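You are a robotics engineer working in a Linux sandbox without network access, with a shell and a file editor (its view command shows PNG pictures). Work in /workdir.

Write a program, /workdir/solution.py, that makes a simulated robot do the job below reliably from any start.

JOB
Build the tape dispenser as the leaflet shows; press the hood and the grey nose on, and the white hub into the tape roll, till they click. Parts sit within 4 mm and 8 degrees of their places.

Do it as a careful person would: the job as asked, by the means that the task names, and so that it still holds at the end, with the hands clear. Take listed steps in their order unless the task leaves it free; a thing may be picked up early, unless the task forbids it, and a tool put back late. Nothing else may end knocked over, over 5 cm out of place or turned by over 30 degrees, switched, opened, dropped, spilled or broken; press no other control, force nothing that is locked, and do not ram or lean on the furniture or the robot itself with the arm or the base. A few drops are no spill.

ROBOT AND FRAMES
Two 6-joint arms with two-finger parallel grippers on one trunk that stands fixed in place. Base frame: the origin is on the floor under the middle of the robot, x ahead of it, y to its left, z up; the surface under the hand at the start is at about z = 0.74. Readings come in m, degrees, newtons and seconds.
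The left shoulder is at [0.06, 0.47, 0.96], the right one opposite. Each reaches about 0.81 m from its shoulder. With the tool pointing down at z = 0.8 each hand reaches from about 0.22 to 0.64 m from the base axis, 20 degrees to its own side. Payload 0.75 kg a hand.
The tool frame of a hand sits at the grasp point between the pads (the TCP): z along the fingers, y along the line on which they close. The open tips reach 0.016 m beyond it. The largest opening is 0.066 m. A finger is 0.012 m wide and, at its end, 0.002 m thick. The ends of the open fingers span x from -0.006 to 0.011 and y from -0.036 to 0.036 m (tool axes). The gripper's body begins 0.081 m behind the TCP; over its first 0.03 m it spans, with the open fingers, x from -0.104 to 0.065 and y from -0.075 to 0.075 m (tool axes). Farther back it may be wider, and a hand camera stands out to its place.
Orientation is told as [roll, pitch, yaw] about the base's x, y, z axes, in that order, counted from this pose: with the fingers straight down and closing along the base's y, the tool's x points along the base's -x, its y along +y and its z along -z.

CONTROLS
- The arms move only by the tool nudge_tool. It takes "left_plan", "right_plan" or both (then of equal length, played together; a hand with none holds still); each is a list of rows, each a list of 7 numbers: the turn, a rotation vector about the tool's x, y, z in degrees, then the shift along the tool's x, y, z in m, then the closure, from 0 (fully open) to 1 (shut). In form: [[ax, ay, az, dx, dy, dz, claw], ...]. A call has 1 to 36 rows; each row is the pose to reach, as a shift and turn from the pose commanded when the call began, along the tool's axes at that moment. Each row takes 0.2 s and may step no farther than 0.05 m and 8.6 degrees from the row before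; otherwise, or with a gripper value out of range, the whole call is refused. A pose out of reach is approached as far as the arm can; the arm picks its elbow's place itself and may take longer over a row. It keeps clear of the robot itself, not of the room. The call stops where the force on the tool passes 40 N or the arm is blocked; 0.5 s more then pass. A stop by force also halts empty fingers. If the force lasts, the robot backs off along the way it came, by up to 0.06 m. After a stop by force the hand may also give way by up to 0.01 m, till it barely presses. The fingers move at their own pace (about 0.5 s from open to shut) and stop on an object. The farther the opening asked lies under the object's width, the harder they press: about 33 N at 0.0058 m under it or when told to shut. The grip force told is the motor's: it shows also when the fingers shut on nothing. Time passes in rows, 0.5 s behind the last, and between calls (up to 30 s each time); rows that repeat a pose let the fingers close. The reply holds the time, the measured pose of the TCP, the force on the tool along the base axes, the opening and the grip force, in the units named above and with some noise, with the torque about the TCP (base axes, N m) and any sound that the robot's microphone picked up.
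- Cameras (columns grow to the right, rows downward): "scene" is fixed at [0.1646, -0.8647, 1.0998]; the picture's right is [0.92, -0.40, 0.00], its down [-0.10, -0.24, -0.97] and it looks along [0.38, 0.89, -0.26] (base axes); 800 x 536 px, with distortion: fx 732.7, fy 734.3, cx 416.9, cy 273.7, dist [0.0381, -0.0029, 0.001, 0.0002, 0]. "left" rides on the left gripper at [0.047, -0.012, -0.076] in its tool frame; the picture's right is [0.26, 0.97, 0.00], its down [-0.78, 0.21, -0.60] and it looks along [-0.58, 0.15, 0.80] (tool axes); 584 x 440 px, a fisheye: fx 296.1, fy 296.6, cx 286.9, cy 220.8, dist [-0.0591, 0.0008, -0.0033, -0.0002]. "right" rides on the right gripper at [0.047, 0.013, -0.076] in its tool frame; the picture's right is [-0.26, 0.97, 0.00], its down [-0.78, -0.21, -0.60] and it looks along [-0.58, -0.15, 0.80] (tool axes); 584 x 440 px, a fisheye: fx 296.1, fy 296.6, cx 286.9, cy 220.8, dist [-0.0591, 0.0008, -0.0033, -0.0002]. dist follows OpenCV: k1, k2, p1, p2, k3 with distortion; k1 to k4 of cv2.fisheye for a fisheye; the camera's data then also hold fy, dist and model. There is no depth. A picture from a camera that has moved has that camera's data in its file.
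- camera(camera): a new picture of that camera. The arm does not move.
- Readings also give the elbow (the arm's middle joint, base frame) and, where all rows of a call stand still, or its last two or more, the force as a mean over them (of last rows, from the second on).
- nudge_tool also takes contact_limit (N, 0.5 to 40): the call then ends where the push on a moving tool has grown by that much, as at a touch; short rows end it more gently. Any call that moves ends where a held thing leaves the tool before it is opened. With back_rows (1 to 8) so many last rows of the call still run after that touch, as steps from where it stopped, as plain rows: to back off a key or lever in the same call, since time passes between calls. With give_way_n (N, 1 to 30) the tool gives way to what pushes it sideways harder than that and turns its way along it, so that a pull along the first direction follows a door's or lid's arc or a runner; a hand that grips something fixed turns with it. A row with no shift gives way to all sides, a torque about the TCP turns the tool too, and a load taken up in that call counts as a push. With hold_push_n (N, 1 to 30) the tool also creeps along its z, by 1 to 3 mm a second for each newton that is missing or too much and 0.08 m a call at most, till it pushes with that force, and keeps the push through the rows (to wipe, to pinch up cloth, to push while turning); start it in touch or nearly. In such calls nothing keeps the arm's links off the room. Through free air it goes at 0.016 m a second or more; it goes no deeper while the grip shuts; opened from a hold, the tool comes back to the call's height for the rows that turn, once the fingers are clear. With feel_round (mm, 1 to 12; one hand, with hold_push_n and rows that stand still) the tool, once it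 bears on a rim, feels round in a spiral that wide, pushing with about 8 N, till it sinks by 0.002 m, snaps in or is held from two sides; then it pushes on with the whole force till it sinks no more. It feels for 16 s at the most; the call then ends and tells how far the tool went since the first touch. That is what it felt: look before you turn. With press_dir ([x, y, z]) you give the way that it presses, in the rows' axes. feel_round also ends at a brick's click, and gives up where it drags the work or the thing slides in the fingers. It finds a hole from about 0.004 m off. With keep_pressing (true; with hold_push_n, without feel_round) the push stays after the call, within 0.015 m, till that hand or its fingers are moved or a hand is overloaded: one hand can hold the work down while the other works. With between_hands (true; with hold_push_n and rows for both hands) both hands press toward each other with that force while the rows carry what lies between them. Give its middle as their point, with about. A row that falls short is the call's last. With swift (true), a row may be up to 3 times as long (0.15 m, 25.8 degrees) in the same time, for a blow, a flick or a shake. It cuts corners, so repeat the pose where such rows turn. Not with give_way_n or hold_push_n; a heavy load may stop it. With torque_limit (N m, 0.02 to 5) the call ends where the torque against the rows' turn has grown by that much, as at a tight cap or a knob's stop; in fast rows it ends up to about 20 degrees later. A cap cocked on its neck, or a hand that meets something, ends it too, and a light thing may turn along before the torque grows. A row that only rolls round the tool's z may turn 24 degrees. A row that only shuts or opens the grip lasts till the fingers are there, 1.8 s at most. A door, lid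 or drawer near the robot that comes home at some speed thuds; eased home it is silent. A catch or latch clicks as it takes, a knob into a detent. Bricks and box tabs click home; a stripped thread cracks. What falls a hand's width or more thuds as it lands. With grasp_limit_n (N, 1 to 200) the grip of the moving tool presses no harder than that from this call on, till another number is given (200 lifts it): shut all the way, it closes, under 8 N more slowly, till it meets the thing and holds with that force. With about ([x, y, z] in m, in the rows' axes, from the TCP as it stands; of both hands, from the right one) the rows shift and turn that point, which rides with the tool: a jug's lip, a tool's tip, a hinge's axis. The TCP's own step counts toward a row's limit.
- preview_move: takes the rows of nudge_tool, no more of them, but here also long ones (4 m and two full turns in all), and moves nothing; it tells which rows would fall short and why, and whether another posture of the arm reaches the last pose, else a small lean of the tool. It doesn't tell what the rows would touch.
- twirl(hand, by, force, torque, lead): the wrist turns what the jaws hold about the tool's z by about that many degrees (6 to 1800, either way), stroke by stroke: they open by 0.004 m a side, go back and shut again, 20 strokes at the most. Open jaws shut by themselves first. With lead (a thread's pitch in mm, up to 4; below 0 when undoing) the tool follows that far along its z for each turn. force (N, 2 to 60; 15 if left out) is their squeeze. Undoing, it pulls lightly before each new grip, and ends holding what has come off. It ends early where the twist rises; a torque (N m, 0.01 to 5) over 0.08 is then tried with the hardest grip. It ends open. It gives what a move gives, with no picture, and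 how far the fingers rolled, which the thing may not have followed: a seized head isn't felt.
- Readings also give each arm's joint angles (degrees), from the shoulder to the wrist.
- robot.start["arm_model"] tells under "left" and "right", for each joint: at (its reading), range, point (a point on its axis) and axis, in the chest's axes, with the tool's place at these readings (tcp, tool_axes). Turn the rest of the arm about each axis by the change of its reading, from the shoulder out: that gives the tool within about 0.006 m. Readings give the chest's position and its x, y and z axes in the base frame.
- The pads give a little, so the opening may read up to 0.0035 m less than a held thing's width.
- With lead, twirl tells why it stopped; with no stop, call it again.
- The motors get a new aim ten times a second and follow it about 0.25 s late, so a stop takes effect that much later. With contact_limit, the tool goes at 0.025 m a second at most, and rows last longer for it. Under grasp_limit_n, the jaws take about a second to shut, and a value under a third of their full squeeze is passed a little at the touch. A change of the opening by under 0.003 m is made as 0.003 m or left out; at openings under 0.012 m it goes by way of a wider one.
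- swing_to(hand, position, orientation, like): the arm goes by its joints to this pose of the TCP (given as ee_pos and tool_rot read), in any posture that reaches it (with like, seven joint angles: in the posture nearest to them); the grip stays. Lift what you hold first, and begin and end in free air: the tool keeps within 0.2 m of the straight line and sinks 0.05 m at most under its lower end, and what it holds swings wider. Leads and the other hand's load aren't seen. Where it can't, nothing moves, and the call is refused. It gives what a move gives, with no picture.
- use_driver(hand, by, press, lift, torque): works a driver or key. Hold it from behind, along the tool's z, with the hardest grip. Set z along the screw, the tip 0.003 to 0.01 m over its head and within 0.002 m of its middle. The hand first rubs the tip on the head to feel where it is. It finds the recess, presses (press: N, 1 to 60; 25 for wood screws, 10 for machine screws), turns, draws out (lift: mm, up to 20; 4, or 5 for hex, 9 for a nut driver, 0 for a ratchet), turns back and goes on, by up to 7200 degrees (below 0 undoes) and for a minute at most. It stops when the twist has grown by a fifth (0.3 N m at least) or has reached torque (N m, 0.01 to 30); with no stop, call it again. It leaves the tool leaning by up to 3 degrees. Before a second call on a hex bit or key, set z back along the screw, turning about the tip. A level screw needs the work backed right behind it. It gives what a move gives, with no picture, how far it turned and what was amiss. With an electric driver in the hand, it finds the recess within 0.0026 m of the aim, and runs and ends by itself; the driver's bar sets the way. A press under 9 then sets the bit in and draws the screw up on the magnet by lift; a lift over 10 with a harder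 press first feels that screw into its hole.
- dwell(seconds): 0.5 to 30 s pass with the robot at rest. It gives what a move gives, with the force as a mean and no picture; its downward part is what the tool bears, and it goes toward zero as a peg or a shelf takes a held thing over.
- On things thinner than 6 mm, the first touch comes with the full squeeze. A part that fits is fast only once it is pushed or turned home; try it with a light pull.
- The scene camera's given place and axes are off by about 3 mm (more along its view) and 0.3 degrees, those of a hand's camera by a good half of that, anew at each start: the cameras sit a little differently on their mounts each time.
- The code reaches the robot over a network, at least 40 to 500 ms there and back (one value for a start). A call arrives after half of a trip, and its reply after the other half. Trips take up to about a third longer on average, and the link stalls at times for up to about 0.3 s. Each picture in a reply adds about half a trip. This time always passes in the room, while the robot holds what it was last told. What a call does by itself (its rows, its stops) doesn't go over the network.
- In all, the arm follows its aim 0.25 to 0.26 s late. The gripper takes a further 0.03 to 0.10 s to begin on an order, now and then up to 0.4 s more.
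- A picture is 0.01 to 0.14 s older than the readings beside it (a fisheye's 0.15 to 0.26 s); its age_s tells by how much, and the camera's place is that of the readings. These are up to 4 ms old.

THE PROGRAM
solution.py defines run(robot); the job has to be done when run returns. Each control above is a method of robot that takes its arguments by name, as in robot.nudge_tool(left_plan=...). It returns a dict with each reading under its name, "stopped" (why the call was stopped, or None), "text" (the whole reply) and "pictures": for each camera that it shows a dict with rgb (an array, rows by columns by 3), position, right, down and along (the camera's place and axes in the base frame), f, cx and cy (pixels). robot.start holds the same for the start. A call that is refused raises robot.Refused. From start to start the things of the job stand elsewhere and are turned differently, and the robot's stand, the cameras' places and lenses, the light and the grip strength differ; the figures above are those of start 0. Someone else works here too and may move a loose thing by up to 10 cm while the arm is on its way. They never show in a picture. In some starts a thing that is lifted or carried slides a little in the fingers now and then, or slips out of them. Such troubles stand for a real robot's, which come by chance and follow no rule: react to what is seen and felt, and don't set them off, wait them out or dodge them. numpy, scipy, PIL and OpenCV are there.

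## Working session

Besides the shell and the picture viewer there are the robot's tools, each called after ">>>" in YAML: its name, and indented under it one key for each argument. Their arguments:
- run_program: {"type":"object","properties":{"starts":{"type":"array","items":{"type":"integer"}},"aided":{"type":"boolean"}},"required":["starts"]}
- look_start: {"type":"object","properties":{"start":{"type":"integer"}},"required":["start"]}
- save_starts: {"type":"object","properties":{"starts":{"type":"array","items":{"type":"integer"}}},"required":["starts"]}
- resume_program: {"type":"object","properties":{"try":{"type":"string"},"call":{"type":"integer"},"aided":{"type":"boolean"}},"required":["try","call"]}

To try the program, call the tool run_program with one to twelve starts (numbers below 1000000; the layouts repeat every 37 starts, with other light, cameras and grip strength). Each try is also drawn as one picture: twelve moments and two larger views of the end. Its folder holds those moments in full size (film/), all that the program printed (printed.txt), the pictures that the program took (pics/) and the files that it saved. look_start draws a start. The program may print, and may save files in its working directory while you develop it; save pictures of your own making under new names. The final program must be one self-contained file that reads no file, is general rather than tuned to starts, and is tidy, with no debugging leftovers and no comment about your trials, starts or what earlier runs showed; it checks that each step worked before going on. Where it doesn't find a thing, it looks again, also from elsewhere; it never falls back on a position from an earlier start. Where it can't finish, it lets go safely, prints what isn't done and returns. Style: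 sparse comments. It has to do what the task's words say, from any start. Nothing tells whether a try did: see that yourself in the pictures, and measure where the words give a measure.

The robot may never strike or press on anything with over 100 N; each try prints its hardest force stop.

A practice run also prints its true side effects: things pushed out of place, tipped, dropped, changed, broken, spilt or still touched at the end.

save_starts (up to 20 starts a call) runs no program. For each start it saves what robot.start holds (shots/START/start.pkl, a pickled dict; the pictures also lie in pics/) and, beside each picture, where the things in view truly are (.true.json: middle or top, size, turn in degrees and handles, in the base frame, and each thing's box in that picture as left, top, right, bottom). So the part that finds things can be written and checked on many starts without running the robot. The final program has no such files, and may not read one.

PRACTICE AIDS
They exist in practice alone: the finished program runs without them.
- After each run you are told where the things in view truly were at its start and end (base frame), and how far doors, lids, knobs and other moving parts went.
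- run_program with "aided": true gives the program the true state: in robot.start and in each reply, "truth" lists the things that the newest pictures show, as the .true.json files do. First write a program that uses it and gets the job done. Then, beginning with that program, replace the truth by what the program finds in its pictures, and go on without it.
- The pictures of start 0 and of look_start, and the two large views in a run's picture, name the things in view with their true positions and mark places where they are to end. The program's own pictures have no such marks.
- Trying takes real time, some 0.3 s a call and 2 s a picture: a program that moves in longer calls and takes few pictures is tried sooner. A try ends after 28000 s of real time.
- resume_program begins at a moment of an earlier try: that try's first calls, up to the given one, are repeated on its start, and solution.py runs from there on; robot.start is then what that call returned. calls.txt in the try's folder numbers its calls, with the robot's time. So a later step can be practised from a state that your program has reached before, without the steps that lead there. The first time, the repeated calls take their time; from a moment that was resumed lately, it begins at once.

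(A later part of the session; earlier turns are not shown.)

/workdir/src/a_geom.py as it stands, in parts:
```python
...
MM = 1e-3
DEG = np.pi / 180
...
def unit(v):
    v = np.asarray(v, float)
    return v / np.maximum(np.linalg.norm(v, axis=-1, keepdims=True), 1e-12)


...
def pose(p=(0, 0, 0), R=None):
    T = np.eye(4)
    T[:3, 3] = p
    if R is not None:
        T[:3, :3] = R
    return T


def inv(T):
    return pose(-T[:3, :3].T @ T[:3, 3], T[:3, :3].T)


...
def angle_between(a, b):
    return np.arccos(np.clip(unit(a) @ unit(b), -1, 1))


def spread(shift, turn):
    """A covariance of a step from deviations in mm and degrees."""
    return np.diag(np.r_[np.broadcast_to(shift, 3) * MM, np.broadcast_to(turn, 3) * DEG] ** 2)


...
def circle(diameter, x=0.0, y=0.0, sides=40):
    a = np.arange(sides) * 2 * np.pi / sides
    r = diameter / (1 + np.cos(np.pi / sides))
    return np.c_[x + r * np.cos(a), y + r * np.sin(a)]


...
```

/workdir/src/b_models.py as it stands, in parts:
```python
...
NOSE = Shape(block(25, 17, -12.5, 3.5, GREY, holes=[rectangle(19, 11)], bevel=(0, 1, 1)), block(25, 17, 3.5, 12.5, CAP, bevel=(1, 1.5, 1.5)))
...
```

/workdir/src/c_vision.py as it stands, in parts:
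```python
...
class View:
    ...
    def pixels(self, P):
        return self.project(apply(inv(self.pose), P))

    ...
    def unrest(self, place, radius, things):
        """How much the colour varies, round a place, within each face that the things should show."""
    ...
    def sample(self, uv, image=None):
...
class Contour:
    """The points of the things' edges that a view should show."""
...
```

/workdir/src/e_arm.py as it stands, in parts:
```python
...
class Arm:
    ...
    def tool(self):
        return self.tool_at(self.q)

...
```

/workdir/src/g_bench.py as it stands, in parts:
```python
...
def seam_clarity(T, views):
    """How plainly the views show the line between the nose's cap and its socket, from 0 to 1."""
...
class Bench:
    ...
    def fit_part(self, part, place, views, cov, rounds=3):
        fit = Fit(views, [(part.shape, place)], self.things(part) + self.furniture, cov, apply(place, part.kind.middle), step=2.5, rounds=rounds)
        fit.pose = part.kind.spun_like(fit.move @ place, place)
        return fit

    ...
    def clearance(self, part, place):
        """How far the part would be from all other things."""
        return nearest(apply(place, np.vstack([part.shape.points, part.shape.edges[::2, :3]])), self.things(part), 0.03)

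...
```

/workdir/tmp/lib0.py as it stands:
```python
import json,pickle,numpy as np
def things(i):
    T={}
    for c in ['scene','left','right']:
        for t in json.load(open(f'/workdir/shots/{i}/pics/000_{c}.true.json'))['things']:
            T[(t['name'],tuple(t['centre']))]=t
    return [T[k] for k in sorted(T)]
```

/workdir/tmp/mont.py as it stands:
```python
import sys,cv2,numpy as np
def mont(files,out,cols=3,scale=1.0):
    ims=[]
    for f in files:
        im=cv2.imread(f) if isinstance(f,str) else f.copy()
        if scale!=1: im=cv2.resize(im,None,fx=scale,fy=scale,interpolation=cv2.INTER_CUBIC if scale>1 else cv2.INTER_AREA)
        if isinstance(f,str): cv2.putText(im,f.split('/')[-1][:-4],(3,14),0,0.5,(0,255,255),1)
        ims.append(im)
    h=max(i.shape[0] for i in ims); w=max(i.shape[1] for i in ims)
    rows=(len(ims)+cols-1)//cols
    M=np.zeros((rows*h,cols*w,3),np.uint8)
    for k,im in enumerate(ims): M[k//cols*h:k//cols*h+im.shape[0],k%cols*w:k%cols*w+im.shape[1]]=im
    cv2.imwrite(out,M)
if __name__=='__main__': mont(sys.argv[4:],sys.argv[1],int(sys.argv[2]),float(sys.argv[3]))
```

```bash
cd /workdir/tmp; cat > nv.py <<'E'
from dev import *
import lib0
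def load(run):
    D=pickle.load(open(f'nose/{run}.pkl','rb'))
    for e in D['ident']:
        for v in e['views']: v.rgb=v.rgb.astype(np.float32)
    for e in D['grip']: e['view'].rgb=e['view'].rgb.astype(np.float32)
    return D
def truth(run):
    i=int(run.split('start')[1])%37
    T=lib0.things(i); n=[t for t in T if 'nose' in t['name']]; b=[t for t in T if t['name']=='dispenser base'][0]
    if not n: return None
    n=n[0]; return (np.array(n['centre'])-[b['centre'][0],b['centre'][1],0.749])*1e3,n['yaw'],n['tilt']
def crop(v,place,r=0.03,size=300,things=None):
    uv=v.pixels(place); h=r*v.focal[0]/np.linalg.norm(place-v.pose[:3,3]); s=size/(2*h)
    M=np.array([[s,0,size/2-s*uv[0]],[0,s,size/2-s*uv[1]]])
    im=cv2.warpAffine((255*(v.rgb[...,::-1]/255.)**0.8).astype(np.uint8),M,(size,size),flags=cv2.INTER_CUBIC)
    for th,col in things or []:
        c=Contour(v,th,[],2.0)
        if c.count:
            for p in c.uv:
                q=(M@np.r_[p,1])*16; cv2.circle(im,(int(q[0]),int(q[1])),12,col,-1,cv2.LINE_AA,4)
    return im
def desc(T):
    z=T[:3,2]; return f"{(T[:3,3]*1e3).round(1)} zaz {np.degrees(np.arctan2(z[1],z[0])):.0f} tilt {np.degrees(np.arccos(z[2])):.0f} up {T[2,:3].round(2)}"
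if __name__=='__main__':
    ims=[]
    for run in sys.argv[1:]:
        D=load(run); print(run,truth(run))
        for e in D['ident'][:6]:
            print('  ',e['n'],len(e['views']),(e['place']*1e3).round(),e['got'] and (desc(e['got'][0]),round(e['got'][1],2),round(e['got'][2],2)))
        e=[e for e in D['ident'] if e['likely']][0]
        for v in (e['views']*2)[:2]:
            ims+= [crop(v,e['place']),crop(v,e['place'],things=[([(NOSE,e['got'][0])],(0,255,0))])]
    mont(ims,'o.png',4)
E
python nv.py 018_start116 018_start129 018_start140 018_start120 018_start113
```

```text
018_start116 (array([-192., -233.,    4.]), -179.0, 115)
   21 11 [-184. -238.    0.] ('[-191.1 -233.3    7.2] zaz 2 tilt 114 up [ 0.07  0.91 -0.4 ]', np.float64(0.91), 0.43)
   21 11 [-184. -266.    0.] ('[-193.3 -258.3    6. ] zaz 2 tilt 74 up [-0.12  0.95  0.28]', np.float64(0.55), 0.33)
   21 11 [-92. 218.   9.] ('[-89.5 214.1  13.9] zaz -20 tilt 93 up [-0.99 -0.16 -0.05]', np.float64(0.33), 0.11)
   133 2 [-191. -233.    7.] ('[-191.1 -233.6    8.9] zaz -179 tilt 24 up [-0.   -0.4   0.92]', np.float64(1.13), 0.5)
   475 2 [ -1. -72.  60.] ('[ -3.3 -78.   66.8] zaz 179 tilt 85 up [0.01 1.   0.08]', np.float64(0.38), 0.04)
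   478 4 [ -24. -118.    9.] ('[ -25.8 -115.2   16.1] zaz 90 tilt 84 up [-0.04  0.99  0.11]', np.float64(0.97), 0.46)
018_start129 (array([-202., -216.,   -1.]), 22.0, 90)
   20 10 [-192. -206.    0.] ('[-202.2 -217.    -0.5] zaz -68 tilt 90 up [ 0.  1. -0.]', np.float64(1.01), 0.45)
   20 10 [-192. -234.    0.] ('[-194.2 -237.9    6.2] zaz 165 tilt 18 up [-0.19 -0.24  0.95]', np.float64(0.53), 0.29)
   20 10 [-188. -262.    0.] ('[-191.1 -260.6    8.5] zaz 89 tilt 96 up [-0.96 -0.25 -0.1 ]', np.float64(0.36), 0.22)
   130 2 [-202. -217.   -1.] ('[-202.2 -216.5   -1. ] zaz 22 tilt 90 up [ 0.  1. -0.]', np.float64(0.84), 0.42)
   335 2 [  1. -69.  60.] ('[  1.3 -64.3  68.5] zaz 178 tilt 92 up [ 0.03  1.   -0.04]', np.float64(0.19), 0.02)
   338 4 [   0. -110.    9.] ('[  -2.5 -106.4   13.3] zaz 89 tilt 85 up [0.01 1.   0.08]', np.float64(1.06), 0.49)
018_start140 (array([  20., -384.,   -1.]), 115.0, 90)
   20 10 [  16. -374.    0.] ('[  18.4 -382.     2.8] zaz 35 tilt 0 up [-0. -0.  1.]', np.float64(1.32), 0.58)
   20 10 [-188. -226.    0.] ('[-191.2 -227.8    8.4] zaz -68 tilt 90 up [-0.  1.  0.]', np.float64(0.52), 0.2)
   20 10 [  20. -402.    0.] ('[  20.1 -385.6   -0.9] zaz 115 tilt 90 up [-0.  1. -0.]', np.float64(1.32), 0.66)
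   184 2 [  18. -382.    3.] ('[  19.9 -386.5   -3.4] zaz -70 tilt 10 up [0.02 0.18 0.98]', np.float64(1.16), 0.63)
   228 2 [  1. -71.  60.] ('[ -2.3 -73.6  69.8] zaz 95 tilt 93 up [-0.03  1.   -0.05]', np.float64(0.41), 0.03)
   231 4 [  28. -138.    9.] ('[  32.1 -139.4    8.6] zaz 4 tilt 90 up [0. 1. 0.]', np.float64(0.99), 0.41)
018_start120 (array([-149., -157.,    8.]), -33.0, 90)
   18 9 [-152. -158.    9.] ('[-149.4 -157.1    8.4] zaz -37 tilt 90 up [0. 1. 0.]', np.float64(1.14), 0.59)
   18 9 [-88. 218.   9.] ('[-80.8 225.4  12.2] zaz -148 tilt 102 up [ 0.95 -0.22 -0.21]', np.float64(0.42), 0.17)
   18 9 [-112.  234.    9.] ('[-109.7  239.4   12.6] zaz 79 tilt 90 up [ 1. -0.  0.]', np.float64(0.34), 0.04)
   129 2 [-149. -157.    8.] ('[-149.7 -156.7    8.5] zaz -38 tilt 90 up [-0.  1.  0.]', np.float64(1.23), 0.45)
   137 2 [-150. -157.    8.] ('[-150.7 -158.4    8.3] zaz 143 tilt 90 up [-0.  1.  0.]', np.float64(0.18), 0.03)
   141 4 [-116. -210.    9.] ('[-116.3 -207.7    8.2] zaz -40 tilt 90 up [-0.  1.  0.]', np.float64(1.27), 0.49)
018_start113 (array([-176.,  -61.,    8.]), 0.0, 90)
   16 9 [-172.  -58.    9.] ('[-176.4  -61.     8. ] zaz -1 tilt 90 up [-0.  1. -0.]', np.float64(1.18), 0.61)
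   16 9 [ 196. -230.    0.] ('[ 196.  -230.     3.5] zaz 120 tilt 90 up [-1.  0.  0.]', np.float64(1.08), 0.0)
   16 9 [-184.  -82.    0.] ('[-178.   -66.3   12.7] zaz -21 tilt 180 up [ 0.  0. -1.]', np.float64(0.73), 0.34)
   141 2 [-176.  -61.    8.] ('[-177.1  -60.9    8.9] zaz -1 tilt 90 up [0. 1. 0.]', np.float64(1.35), 0.52)
```

View /workdir/tmp/o.png

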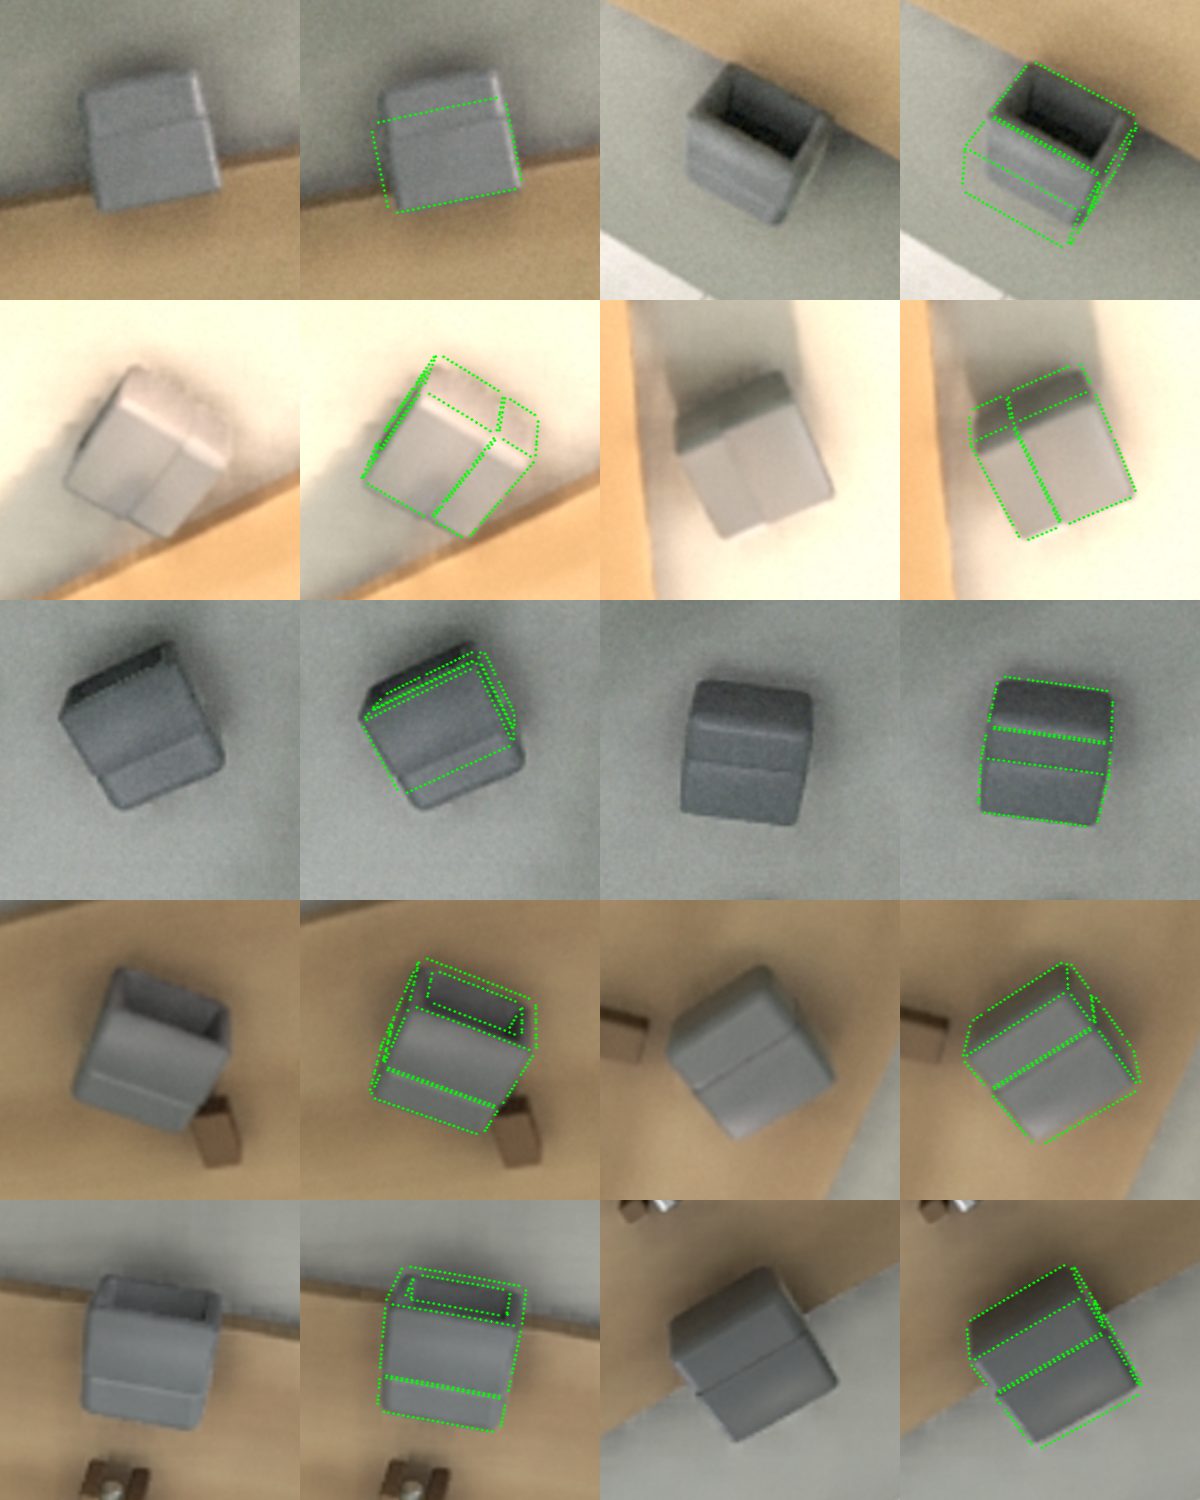

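```bash
cd /workdir; sed -n '/inspect nose/,/roller route/p' runs/018_start129/trace.txt | cut -c1-170 | head -70
```

```text
#130/p40  inspect nose 2 (np.float64(0.84), 0.42, 326, array([-0.08,  0.51, -0.47,  0.  , -0.02, 89.53]))
#130/p40 nose route 5.8 0 [('right', 25, False, 'seat', 70)]
#132/p41   confirm 0.47 118 [-0.18  0.11  0.16 -0.2   0.07  0.55] loc 0.64
#135/p42   at grasp [ 1.47 -0.16 -0.51 -0.11  0.61 -0.04]
#137/p43   grip 0.59 134 SLID [ -1.58   0.1   -1.88  -0.69 -12.44   0.11] loc 0.66 gap 0.0244
#139/p44   grip 0.69 160 SLID [-0.65 -0.09  0.56 -0.47 -2.03 -0.23] loc 0.73 gap 0.0244
#139/p44 nose route 3.2 1 [('right', 25, False, 'seat', 55)]
#143/p45   grip 0.71 172  [ 0.06  0.17  0.07  0.05 -0.12 -0.13] loc 0.45 gap 0.0244
#145/p46   grip 0.68 173  [ 0.04 -0.05 -0.03  0.06 -0.1  -0.09] loc 0.44 gap 0.0244
#145/p46   hover [ 0.99  0.9  15.57  0.22 -0.75 -0.01] foot [1.16 0.95] servo [1.21 0.31 0.93]
#147/p47   grip 0.71 172  [-0.09  0.02  0.08  0.01 -0.1   0.01] loc 0.48 gap 0.0244
#147/p47   hover [-0.02  0.76 14.99  0.06 -0.09 -0.33] foot [0.05 0.84] servo [ 0.62 -0.12 -0.26]
#148/p47   sunk [ 1.21  0.98 14.67  0.48 -0.31 -0.04] [-10.91  -6.38   9.4 ] 
#149/p47   sunk [ 2.28  1.34 14.64  0.95 -0.58  0.02] [-11.92  -7.68  11.3 ] 
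#150/p47   sunk [ 0.42 -1.08 14.19  1.99 -1.38 -0.33] [ 1.19 -0.26 12.2 ] 
#153/p48   grip 0.65 170  [-0.45  0.12 -0.45 -0.17 -0.03  0.33] loc 0.49 gap 0.0244
#153/p48   hover [-2.06 -2.38 15.28 -0.15  0.32  0.08] foot [2.14 2.44] servo [-2.27 -1.97 -0.26]
#155/p49   grip 0.68 175  [-0.05 -0.16 -0.14 -0.03 -0.07  0.16] loc 0.46 gap 0.0244
#155/p49   hover [-1.02 -2.29 15.2  -0.23  0.01 -0.49] foot [1.1  2.44] servo [-0.07 -2.26  0.37]
#157/p50   grip 0.69 175  [-0.06  0.04 -0.07  0.01 -0.05  0.04] loc 0.47 gap 0.0244
#157/p50   hover [-1.25 -1.09 15.15 -0.25  0.07 -0.19] foot [1.29 1.19] servo [-0.55 -1.45  0.4 ]
#159/p51   grip 0.69 173  [-0.16  0.06 -0.02  0.03 -0.02 -0.03] loc 0.46 gap 0.0244
#159/p51   hover [-0.58 -0.2  15.34  0.04  0.12 -0.15] foot [0.63 0.22] servo [-0.35 -0.23  0.2 ]
#160/p51   sunk [ 0.84  0.37 14.69  0.57  0.14 -0.07] [-22.84 -17.96  23.9 ] 
#161/p51   sunk [ 0.96  1.05 14.7   0.66 -0.04 -0.01] [-20.53 -16.76  24.6 ] 
#162/p51   sunk [ 0.27 -0.06 14.72  0.33  0.13 -0.76] [ 1.92  0.11 12.73] 
#165/p52   grip 0.7 136  [-0.48 -0.13 -0.18  0.08  0.07 -0.03] loc 0.49 gap 0.0244
#165/p52   hover [ 3.54 -9.27  4.5  -1.76  0.23  1.32] foot [3.69 9.95] servo [ 0.73 -9.54 -9.42]
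#167/p53   grip 0.69 172  [ 0.08  0.04 -0.19  0.06 -0.05 -0.03] loc 0.48 gap 0.0244
#167/p53   hover [-2.68 -2.09 15.46 -0.66 -0.01  0.05] foot [2.69 2.25] servo [-0.75 -2.38  0.71]
#169/p54   grip 0.69 173  [-0.04 -0.09 -0.02  0.03 -0.03 -0.01] loc 0.47 gap 0.0244
#169/p54   hover [-1.58 -0.44 15.54 -0.22 -0.05  0.15] foot [1.59 0.53] servo [-0.86 -0.67  0.86]
#171/p55   grip 0.68 172  [-0.02  0.07 -0.02  0.   -0.    0.01] loc 0.44 gap 0.0244
#171/p55   hover [-0.02 -0.15 15.47  0.13  0.02  0.11] foot [0.04 0.14] servo [ 0.9  -0.54  0.63]
#172/p55   sunk [ 1.66 -0.22 15.1   0.69  0.1  -0.14] [-10.82 -10.48  16.4 ] 
#173/p55   sunk [ 2.09 -0.05 15.12  0.88  0.1  -0.24] [-11.02 -12.58  18.2 ] 
#174/p55   sunk [ 2.1   0.05 14.99  1.08 -0.55 -0.87] [ 3.25  0.37 12.53] 
#177/p56   grip 0.63 138  [-0.34 -0.02 -0.2  -0.02  0.07  0.19] loc 0.5 gap 0.0244
#177/p56   hover [-0.33 -9.26  4.66 -1.46  0.52  0.96] foot [0.58 9.79] servo [ -1.62  -9.36 -10.03]
#179/p57   grip 0.62 145  [-0.01  0.13 -0.05 -0.04  0.    0.17] loc 0.47 gap 0.0244
#179/p57   hover [-2.66 -1.03 15.72 -0.29  0.01 -0.17] foot [2.69 1.13] servo [-0.68 -1.49  0.87]
#181/p58   grip 0.64 146  [-0.02 -0.16  0.01 -0.01  0.01  0.07] loc 0.46 gap 0.0244
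#181/p58   hover [-1.28 -0.05 15.73 -0.13  0.22 -0.02] foot [1.33 0.08] servo [-0.75 -0.51  0.87]
#183/p59   grip 0.65 144  [ 0.08  0.28 -0.13  0.02  0.02 -0.  ] loc 0.47 gap 0.0244
#183/p59   hover [ 0.6  -0.16 15.76 -0.01  0.01  0.19] foot [0.62 0.2 ] servo [ 0.19 -0.48  1.06]
#184/p59   sunk [ 1.83 -0.24 15.04  0.74 -0.03 -0.07] [ 3.79 -4.31 15.8 ] 
#185/p59   sunk [ 2.14 -0.16 15.04  0.83 -0.03 -0.17] [-1.01 -7.   18.7 ] 
#186/p59   sunk [ 1.59 -1.69 14.88  0.65 -0.02 -1.69] [ 3.44  0.55 12.53] 
Trying again, as the nose does not go in.
#187/p59 TROUBLE the nose does not go in
#190/p60   grip 0.68 134  [-0.57 -0.48  0.17 -0.21  0.89  0.09] loc 0.53 gap 0.0244
#190/p60 nose route 2.8 1 [('right', 25, False, 'seat', 55)]
#193/p61   grip 0.74 117  [-0.07  0.12  0.08  0.09  0.02 -0.04] loc 0.53 gap 0.0244
#195/p62   grip 0.67 147  [-0.02 -0.02  0.06  0.06  0.01  0.04] loc 0.53 gap 0.0244
#195/p62   hover [ 1.77 14.12 26.21  2.   -0.77 -0.91] foot [ 2.08 14.76] servo [ 2.13 13.28 11.98]
#197/p63   grip 0.7 148  [ 0.01 -0.05  0.01  0.03  0.03  0.04] loc 0.51 gap 0.0244
#197/p63   hover [-0.27  5.14 16.63  0.83  0.24 -0.84] foot [0.45 5.51] servo [-0.18  4.89  1.74]
#199/p64   grip 0.6 146  [-0.01  0.02  0.05  0.05  0.03  0.  ] loc 0.46 gap 0.0244
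#199/p64   hover [ 1.27  4.15 19.39  0.65 -0.37 -0.04] foot [1.35 4.3 ] servo [1.49 3.41 4.58]
#201/p65   grip 0.69 146  [ 0.03 -0.   -0.04  0.04  0.02  0.01] loc 0.51 gap 0.0244
#201/p65   hover [ 0.53  2.43 17.03  0.19 -0.26 -0.21] foot [0.62 2.52] servo [0.88 2.17 2.29]
#203/p66   grip 0.69 147  [ 0.03 -0.07 -0.03  0.04  0.03  0.01] loc 0.47 gap 0.0244
#203/p66   hover [ 0.23  1.18 16.53  0.02 -0.26 -0.08] foot [0.3 1.2] servo [0.85 0.65 1.79]
#204/p66   sunk [ 4.35  2.3  15.6   0.56 -0.54 -0.3 ] [-19.42 -11.06   8.3 ] 
#205/p66   sunk [ 5.13  1.88 15.57  1.44  0.16 -1.13] [15.31  7.27  8.6 ] 
#206/p66   sunk [ 2.98 -0.23 15.53  1.87 -0.63 -0.33] [ 3.6   1.36 12.35] 
#209/p67   grip 0.66 146  [-0.29 -0.11 -0.15  0.01  0.05  0.06] loc 0.45 gap 0.0244
#209/p67   hover [-0.94 -1.2  15.98 -0.68 -0.25 -0.33] foot [0.94 1.42] servo [-0.83 -3.12  0.56]
#211/p68   grip 0.67 148  [-0.06  0.12 -0.02  0.04  0.03  0.07] loc 0.46 gap 0.0244
#211/p68   hover [-1.16 -1.84 15.93 -0.53 -0.13 -0.04] foot [1.13 1.96] servo [-0.53 -2.04  0.96]
```

```bash
cd /workdir/tmp; cat > nv2.py <<'E'
from nv import *
run=sys.argv[1]; D=load(run); ims=[]
for e in D['grip'][int(sys.argv[2]):int(sys.argv[3])]:
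    v=e['view']; tool=v.pose@inv(e['mount']); T=tool@e['after']; v.hiding=v.hiding[:2]
    im=crop(v,T[:3,3],0.028,240,[([(NOSE,T)],(0,255,0))]); cv2.putText(im,str(e['n']),(3,14),0,0.5,(0,255,255)); ims+=[crop(v,T[:3,3],0.028,240),im]
mont(ims,'o.png',6)
E
python nv2.py 018_start129 0 12
```

```text
(no output)
```

View /workdir/tmp/o.png

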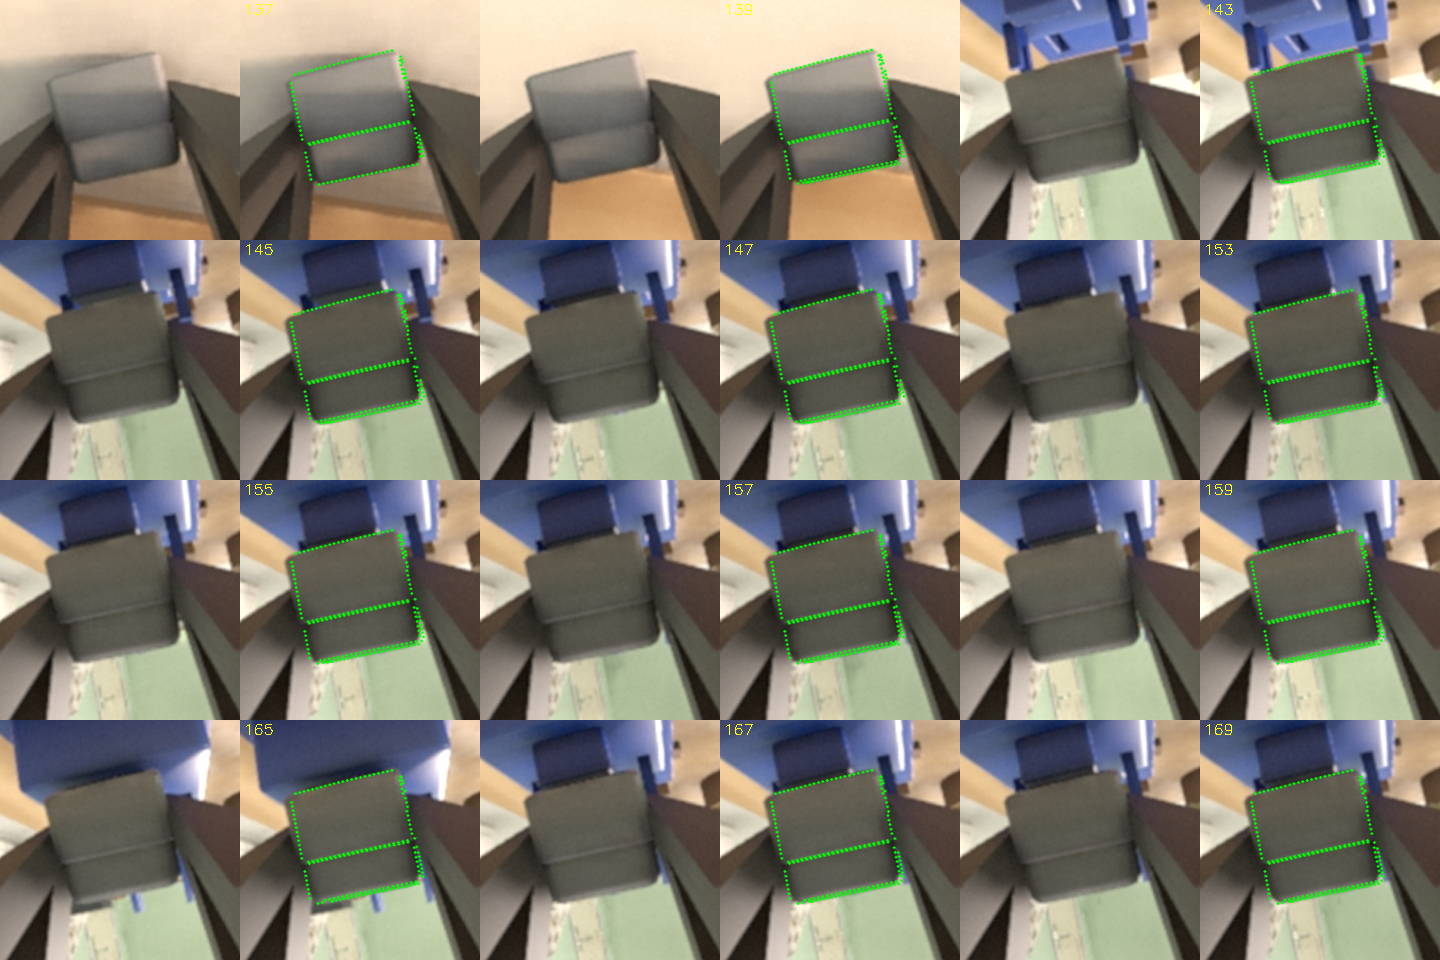

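```bash
cd /workdir/tmp; cat > nb.py <<'E'
from nv import *
RUNS=sorted(f[5:-4] for f in glob.glob('nose/*.pkl'))
def bench_for(e):
    b=Bench(None)
    for p,(name,T) in zip(b.parts,e['state'][0]): p.pose=T
    b.furniture=e['state'][1]; return b
def true_pose(run):
    t=truth(run)
    if t is None: return None
    c,yaw,tilt=t
    az=(yaw+(180 if tilt>90 else 0))*DEG
    z=np.array([np.cos(az)*np.sin(tilt*DEG),np.sin(az)*np.sin(tilt*DEG),np.cos(tilt*DEG)])
    x=unit(np.cross(Z,z)); return pose(c*MM,np.array([x,np.cross(z,x),z]).T)
def err(T,G): return round(np.linalg.norm(T[:3,3]-G[:3,3])*1e3,1),round(np.degrees(angle_between(T[:3,2],G[:3,2]))),round(np.degrees(np.arccos(min(1,abs(T[:3,0]@G[:3,0])))))
if __name__=='__main__':
  for run in RUNS:
    D=load(run); G=true_pose(run); e=[e for e in D['ident'] if e['likely']][0]
    if G is None: print(run,'no truth',desc(e['got'][0])); continue
    b=bench_for(e); views=e['views']; things=b.things(b.nose)+b.furniture
    un=lambda *m: sum(v.unrest(e['place'],1.25*b.nose.kind.radius,[*m,*things]) for v in views)
    s=''
    for T in (e['got'][0],b.fit_part(b.nose,G,views,spread(2,3)).pose):
        f=b.fit_part(b.nose,T,views,spread(0.5,1),1)
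        s+=f" | {err(f.pose,G)} q {f.quality:.2f} n {f.count} gain {1-un((NOSE,f.pose))/un():.2f} seam {seam_clarity(f.pose,views):.2f} clr {b.clearance(b.nose,f.pose)*1e3:.1f}"
    print(run[-8:],s)
E
python nb.py
```

```text
5_start0  | (np.float64(0.5), 10, 10) q 0.56 n 378 gain 0.47 seam 0.81 clr -0.5 | (np.float64(0.5), 10, 10) q 0.56 n 374 gain 0.47 seam 0.81 clr -0.5
5_start1  | (np.float64(1.7), 1, 2) q 0.53 n 337 gain 0.46 seam 0.60 clr -0.1 | (np.float64(1.6), 2, 3) q 0.55 n 330 gain 0.45 seam 0.62 clr -0.6
_start13  | (np.float64(0.8), 10, 10) q 0.45 n 366 gain 0.42 seam 0.67 clr -0.6 | (np.float64(0.7), 11, 11) q 0.47 n 357 gain 0.42 seam 0.66 clr -1.0
_start16  | (np.float64(0.9), 5, 5) q 0.48 n 375 gain 0.42 seam 0.64 clr -0.3 | (np.float64(0.9), 9, 6) q 0.53 n 361 gain 0.42 seam 0.63 clr -1.8
_start23  | (np.float64(1.0), 12, 12) q 0.54 n 348 gain 0.34 seam 0.79 clr 0.3 | (np.float64(1.1), 12, 12) q 0.54 n 346 gain 0.34 seam 0.79 clr 0.3
_start26  | (np.float64(1.2), 1, 1) q 0.49 n 354 gain 0.43 seam 0.64 clr -0.2 | (np.float64(1.2), 1, 1) q 0.50 n 350 gain 0.43 seam 0.64 clr -0.2
_start28  | (np.float64(0.4), 6, 6) q 0.52 n 254 gain 0.48 seam 0.71 clr -1.1 | (np.float64(0.4), 5, 5) q 0.51 n 259 gain 0.47 seam 0.71 clr -1.3
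5_start6  | (np.float64(0.6), 1, 1) q 0.53 n 377 gain 0.41 seam 0.61 clr -0.6 | (np.float64(1.0), 5, 2) q 0.53 n 302 gain 0.40 seam 0.61 clr -1.0
start113  | (np.float64(1.4), 1, 1) q 0.53 n 355 gain 0.45 seam 0.75 clr 0.3 | (np.float64(1.4), 1, 1) q 0.53 n 355 gain 0.45 seam 0.75 clr 0.3
start114  | (np.float64(0.9), 0, 0) q 0.52 n 353 gain 0.39 seam 0.72 clr -0.1 | (np.float64(0.9), 1, 1) q 0.54 n 350 gain 0.38 seam 0.73 clr -0.3
start116  | (np.float64(5.0), 139, 0) q 0.49 n 241 gain 0.27 seam 0.72 clr 0.2 | (np.float64(2.0), 4, 2) q 0.37 n 310 gain 0.31 seam 0.54 clr -2.6
start118  | (np.float64(0.8), 8, 8) q 0.30 n 269 gain 0.33 seam 0.30 clr -1.4 | (np.float64(0.8), 8, 6) q 0.31 n 284 gain 0.33 seam 0.31 clr -2.7
start119  | (np.float64(1.0), 5, 5) q 0.49 n 322 gain 0.44 seam 0.71 clr -0.2 | (np.float64(1.0), 5, 5) q 0.49 n 321 gain 0.44 seam 0.71 clr -0.3
start120  | (np.float64(1.1), 5, 5) q 0.46 n 381 gain 0.41 seam 0.73 clr 0.0 | (np.float64(1.3), 4, 4) q 0.46 n 378 gain 0.41 seam 0.73 clr -0.2
start122  | (np.float64(0.7), 0, 1) q 0.52 n 378 gain 0.39 seam 0.73 clr -0.3 | (np.float64(1.5), 1, 2) q 0.54 n 376 gain 0.39 seam 0.73 clr 0.2
start129  | (np.float64(0.5), 0, 1) q 0.45 n 309 gain 0.21 seam 0.34 clr -0.8 | (np.float64(0.5), 0, 3) q 0.44 n 325 gain 0.21 seam 0.37 clr -1.2
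start131  | (np.float64(1.2), 14, 14) q 0.47 n 392 gain 0.34 seam 0.78 clr -0.8 | (np.float64(0.9), 14, 14) q 0.56 n 370 gain 0.34 seam 0.79 clr -1.0
start135  | (np.float64(0.4), 14, 14) q 0.57 n 372 gain 0.40 seam 0.67 clr -0.6 | (np.float64(0.4), 14, 14) q 0.58 n 361 gain 0.40 seam 0.68 clr -0.8
start140  | (np.float64(3.7), 100, 1) q 0.62 n 245 gain 0.41 seam 0.66 clr -8.6 | (np.float64(1.8), 4, 1) q 0.61 n 315 gain 0.48 seam 0.78 clr -1.1
start147  | (np.float64(0.5), 1, 1) q 0.53 n 366 gain 0.47 seam 0.80 clr -0.6 | (np.float64(0.8), 1, 2) q 0.50 n 328 gain 0.47 seam 0.80 clr -0.7
```

```bash
cd /workdir; grep -c SLID runs/01[58]_*/trace.txt; grep -B1 SLID runs/01[58]_*/trace.txt | grep SLID | cut -c1-150 | awk -F: '{c[$1]++; if (c[$1]<=5) print}'
```

```text
runs/015_start0/trace.txt:6
runs/015_start1/trace.txt:7
runs/015_start13/trace.txt:3
runs/015_start16/trace.txt:3
runs/015_start23/trace.txt:2
runs/015_start26/trace.txt:4
runs/015_start28/trace.txt:5
runs/015_start6/trace.txt:6
runs/018_start113/trace.txt:1
runs/018_start114/trace.txt:6
runs/018_start116/trace.txt:32
runs/018_start118/trace.txt:4
runs/018_start119/trace.txt:3
runs/018_start120/trace.txt:3
runs/018_start122/trace.txt:4
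runs/018_start129/trace.txt:5
runs/018_start131/trace.txt:0
runs/018_start135/trace.txt:1
runs/018_start140/trace.txt:14
runs/018_start147/trace.txt:2
runs/015_start0/trace.txt:#84/p13   grip 0.63 112 SLID [-1.57 -1.2   0.04  1.98 -6.19  2.62] loc 0.74 gap 0.0236
runs/015_start0/trace.txt:#86/p14   grip 0.56 138 SLID [-0.84 -0.86  2.15  3.89  0.7   2.78] loc 0.74 gap 0.0236
runs/015_start0/trace.txt:#109/p21   grip 0.9 120 SLID [-0.36 -0.62  2.53 -0.27  3.26 -0.17] loc 0.77 gap 0.0394
runs/015_start0/trace.txt:#119/p26   grip 0.89 163 SLID [-0.33 -0.46  1.91 -0.91 -1.   -0.24] loc 0.64 gap 0.0394
runs/015_start0/trace.txt:#342/p97   grip 0.57 179 SLID [ 1.25 -0.31 -0.19  0.39  6.32 -0.3 ] loc 0.67 gap 0.0046
runs/015_start1/trace.txt:#99/p23   grip 0.46 164 SLID [-3.3   3.69  3.71 -1.24 -3.33  0.52] loc 0.55 gap 0.0354
runs/015_start1/trace.txt:#108/p25   grip 0.82 184 SLID [ 0.68 -0.02  0.04  0.58  4.47  0.27] loc 0.58 gap 0.0354
runs/015_start1/trace.txt:#258/p71   grip 0.71 173 SLID [ -1.34   0.21  -1.7    0.72 -14.95  -0.09] loc 0.74 gap 0.0243
runs/015_start1/trace.txt:#296/p83   grip 0.61 158 SLID [-2.35 -0.58 -0.23 -0.04 13.6   0.32] loc 0.48 gap 0.0243
runs/015_start1/trace.txt:#312/p87   grip 0.65 243 SLID [ 3.58  0.23 -5.54 -2.12 14.54 -0.91] loc 0.8 gap 0.0243
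runs/015_start13/trace.txt:#138/p40   grip 0.46 188 SLID [-0.7   1.01  4.3   0.35  5.4   0.17] loc 0.62 gap 0.0243
runs/015_start13/trace.txt:#144/p41   grip 0.62 169 SLID [ 0.38 -0.45 -0.78 -0.85  0.41  0.85] loc 0.61 gap 0.0243
runs/015_start13/trace.txt:#289/p85   grip 0.69 171 SLID [-0.5   0.2   0.05  1.67  3.16  0.01] loc 0.61 gap 0.0046
runs/015_start16/trace.txt:#155/p25   grip 0.75 177 SLID [-0.88  0.46  0.94  0.95  0.33  0.58] loc 0.56 gap 0.0395
runs/015_start16/trace.txt:#284/p63   grip 0.73 87 SLID [ 0.27  0.14 -0.81 -0.06 -1.15 -0.8 ] loc 0.71 gap 0.0126
runs/015_start16/trace.txt:#373/p94   grip 0.78 174 SLID [-0.45 -0.14 -0.61  0.42  2.28  0.38] loc 0.66 gap 0.0048
runs/015_start23/trace.txt:#86/p14   grip 0.85 133 SLID [ 0.13  0.06 -0.2  -0.02 -2.   -0.35] loc 0.71 gap 0.0237
runs/015_start23/trace.txt:#277/p68   grip 0.64 76 SLID [-0.03 -0.07 -0.04 -0.17 -0.29  0.93] loc 0.61 gap 0.0126
runs/015_start26/trace.txt:#101/p14   grip 0.87 132 SLID [-0.45  0.22  0.19 -0.49 -1.68 -1.29] loc 0.59 gap 0.0238
runs/015_start26/trace.txt:#181/p39   grip 0.78 120 SLID [-1.06 -0.9   1.44  1.96 -3.85  0.77] loc 0.6 gap 0.0396
runs/015_start26/trace.txt:#258/p64   grip 0.58 170 SLID [-0.74  0.01  1.1  -0.25  8.38 -0.03] loc 0.65 gap 0.0245
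runs/015_start26/trace.txt:#278/p70   grip 0.61 202 SLID [-0.41 -0.12  1.04 -0.46 -2.05  0.2 ] loc 0.63 gap 0.0245
runs/015_start28/trace.txt:#103/p29   grip 0.8 166 SLID [-0.58  0.05  1.03 -2.94  0.84 -0.85] loc 0.69 gap 0.0395
runs/015_start28/trace.txt:#137/p40   grip 0.78 166 SLID [ 0.2   0.16  0.37 -1.09  0.14 -0.04] loc 0.61 gap 0.0395
runs/015_start28/trace.txt:#193/p60   grip 0.71 184 SLID [ 0.37 -0.34  0.58 -0.87  4.69 -0.77] loc 0.67 gap 0.0243
runs/015_start28/trace.txt:#248/p77   grip 0.54 102 SLID [-0.4  -0.01  0.85 -0.03 -2.   -0.34] loc 0.59 gap 0.0126
runs/015_start28/trace.txt:#302/p95   grip 0.57 153 SLID [-3.36  0.15  5.33  0.4  -0.43  0.4 ] loc 0.66 gap 0.0053
runs/015_start6/trace.txt:#35/p13   grip 0.76 69 SLID [-2.99 -0.65  2.44 -0.8   3.8   0.49] loc 0.74 gap 0.0235
runs/015_start6/trace.txt:#40/p14   grip 0.81 131 SLID [  0.35  -0.8    0.15   4.76 -11.89   1.17] loc 0.62 gap 0.0235
runs/015_start6/trace.txt:#66/p22   grip 0.78 120 SLID [-0.54 -0.21  1.2   0.25 -2.16 -0.31] loc 0.63 gap 0.0394
runs/015_start6/trace.txt:#96/p31   grip 0.82 120 SLID [-0.44 -0.44  1.72  1.65 -0.17  0.9 ] loc 0.68 gap 0.0394
runs/015_start6/trace.txt:#161/p51   grip 0.56 190 SLID [ 2.5   0.02 -3.03  0.8   6.2   0.13] loc 0.58 gap 0.0244
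runs/018_start113/trace.txt:#50/p17   grip 0.83 120 SLID [ 0.75  0.63 -1.06 -2.91  2.25 -1.  ] loc 0.64 gap 0.0395
runs/018_start114/trace.txt:#154/p49   grip 0.57 237 SLID [-1.36  0.27  1.48  1.12 -2.66 -0.04] loc 0.73 gap 0.0243
runs/018_start114/trace.txt:#158/p50   grip 0.69 240 SLID [-0.4   0.12  0.55 -0.42  5.72 -0.53] loc 0.63 gap 0.0243
runs/018_start114/trace.txt:#172/p55   grip 0.67 253 SLID [-1.31  0.17  1.23  0.58 -2.53  0.06] loc 0.67 gap 0.0243
runs/018_start114/trace.txt:#188/p61   grip 0.66 241 SLID [-1.05  0.18  1.04 -0.01 -2.22 -0.25] loc 0.69 gap 0.0243
runs/018_start114/trace.txt:#204/p67   grip 0.69 243 SLID [-0.96  0.1   0.94  0.6  -1.96  0.23] loc 0.69 gap 0.0243
runs/018_start116/trace.txt:#40/p14   grip 0.84 151 SLID [-0.43 -0.48  2.16 -0.16  0.91  0.01] loc 0.67 gap 0.0235
runs/018_start116/trace.txt:#46/p15   grip 0.83 120 SLID [ 0.33  0.54 -2.08 -0.5  -2.    0.17] loc 0.64 gap 0.0235
runs/018_start116/trace.txt:#142/p44   grip 0.66 153 SLID [ 0.59 -0.14 -1.51  0.12 -1.44  0.5 ] loc 0.59 gap 0.0243
runs/018_start116/trace.txt:#146/p45   grip 0.49 160 SLID [  3.32   0.17  -2.74   1.02 -12.37   0.24] loc 0.58 gap 0.0243
runs/018_start116/trace.txt:#156/p48   grip 0.63 164 SLID [-2.33  0.58 -1.11 -2.15 -3.94 -0.9 ] loc 0.57 gap 0.0243
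runs/018_start118/trace.txt:#66/p21   grip 0.86 132 SLID [ 0.34  0.22  0.08 -1.16  3.27 -0.79] loc 0.67 gap 0.0396
runs/018_start118/trace.txt:#73/p23   grip 0.84 115 SLID [-1.05 -0.92  2.09  1.54 -2.26  0.86] loc 0.59 gap 0.0396
runs/018_start118/trace.txt:#160/p48   grip 0.69 172 SLID [ 2.    0.15 -0.96 -1.79  6.19 -1.15] loc 0.65 gap 0.0244
runs/018_start118/trace.txt:#218/p65   grip 0.7 83 SLID [ 0.26 -0.2  -0.54 -0.09  0.04  1.06] loc 0.67 gap 0.0126
runs/018_start119/trace.txt:#132/p42   grip 0.61 162 SLID [-1.27  0.07  0.27  0.63 -6.66 -0.06] loc 0.79 gap 0.0243
runs/018_start119/trace.txt:#138/p44   grip 0.65 143 SLID [ 1.42 -0.75  0.05  2.17 -3.3   0.95] loc 0.65 gap 0.0243
runs/018_start119/trace.txt:#191/p60   grip 0.63 130 SLID [-4.48 -0.06  8.09  0.57 -0.21 -0.02] loc 0.78 gap 0.0053
runs/018_start120/trace.txt:#41/p13   grip 0.83 155 SLID [ 0.45  0.37 -1.57 -0.25  0.54  0.24] loc 0.71 gap 0.0235
runs/018_start120/trace.txt:#78/p25   grip 0.73 120 SLID [-0.59 -0.68  1.74  1.59 -0.85  0.65] loc 0.62 gap 0.0395
runs/018_start120/trace.txt:#219/p68   grip 0.54 227 SLID [ 0.02  0.44  2.99  0.3   1.49 -0.18] loc 0.65 gap 0.0051
runs/018_start122/trace.txt:#80/p27   grip 0.64 120 SLID [ 3.55  0.29 -1.63 -0.35 18.36 -1.11] loc 0.62 gap 0.0395
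runs/018_start122/trace.txt:#159/p56   grip 0.63 497 SLID [-0.71  0.08  4.15 -0.05 -0.18 -0.01] loc 0.66 gap 0.0463
runs/018_start122/trace.txt:#194/p67   grip 0.51 215 SLID [-0.96  0.01  1.27 -0.14 -1.74 -0.48] loc 0.69 gap 0.0243
runs/018_start122/trace.txt:#216/p74   grip 0.72 164 SLID [-0.99  0.1   3.78  0.69 -3.15  0.14] loc 0.68 gap 0.0244
runs/018_start129/trace.txt:#137/p43   grip 0.59 134 SLID [ -1.58   0.1   -1.88  -0.69 -12.44   0.11] loc 0.66 gap 0.0244
runs/018_start129/trace.txt:#139/p44   grip 0.69 160 SLID [-0.65 -0.09  0.56 -0.47 -2.03 -0.23] loc 0.73 gap 0.0244
runs/018_start129/trace.txt:#229/p73   grip 0.62 134 SLID [ 1.55 -0.11 -0.86  0.06 14.    0.46] loc 0.46 gap 0.0244
runs/018_start129/trace.txt:#354/p113   grip 0.77 153 SLID [ 0.76 -0.11 -0.06  0.26  3.43  0.2 ] loc 0.49 gap 0.0244
runs/018_start129/trace.txt:#385/p120   grip 0.59 84 SLID [-0.4   0.05 -0.03 -0.56 -1.34  0.43] loc 0.61 gap 0.0126
runs/018_start135/trace.txt:#112/p32   grip 0.91 136 SLID [-1.27 -0.36  5.52 -0.88  5.04 -0.06] loc 0.72 gap 0.0235
runs/018_start140/trace.txt:#99/p32   grip 0.83 164 SLID [ 5.79 -0.2   4.36  0.18 -3.57 -0.32] loc 0.69 gap 0.0236
runs/018_start140/trace.txt:#124/p39   grip 0.74 181 SLID [-1.28  0.18  1.24  0.71 -3.62 -0.01] loc 0.64 gap 0.0396
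runs/018_start140/trace.txt:#128/p41   grip 0.67 178 SLID [-1.43  0.27  1.75 -0.33 -3.71  0.36] loc 0.6 gap 0.0396
runs/018_start140/trace.txt:#196/p59   grip 0.77 118 SLID [-3.41 -0.65  6.61 -0.47  8.11  0.06] loc 0.53 gap 0.0244
runs/018_start140/trace.txt:#205/p62   grip 0.74 136 SLID [-1.8  -0.    4.06 -0.15  0.64 -0.04] loc 0.67 gap 0.0244
runs/018_start147/trace.txt:#54/p18   grip 0.86 145 SLID [-0.25 -0.25  1.93 -0.23  4.89 -0.15] loc 0.67 gap 0.0236
runs/018_start147/trace.txt:#261/p86   grip 0.65 180 SLID [-0.13  0.1   0.24  0.09 -0.61 -0.09] loc 0.65 gap 0.0052
```

```bash
cd /workdir/tmp; cat > nv3.py <<'E'
from nb import *
ims=[]
for run in RUNS:
    D=load(run); e=D['grip'][1]
    v=e['view']; tool=v.pose@inv(e['mount']); T=tool@e['after']; v.hiding=v.hiding[:2]
    v.rgb=np.clip(v.rgb*130/np.median(v.sample(v.pixels(T[:3,3])[None]+np.random.randn(50,2)*8)),0,255)
    im=crop(v,T[:3,3],0.024,300); cv2.putText(im,run[-8:],(3,14),0,0.5,(0,255,255)); ims+=[im]
mont(ims,'o.png',5)
E
python nv3.py
```

```text
(no output)
```

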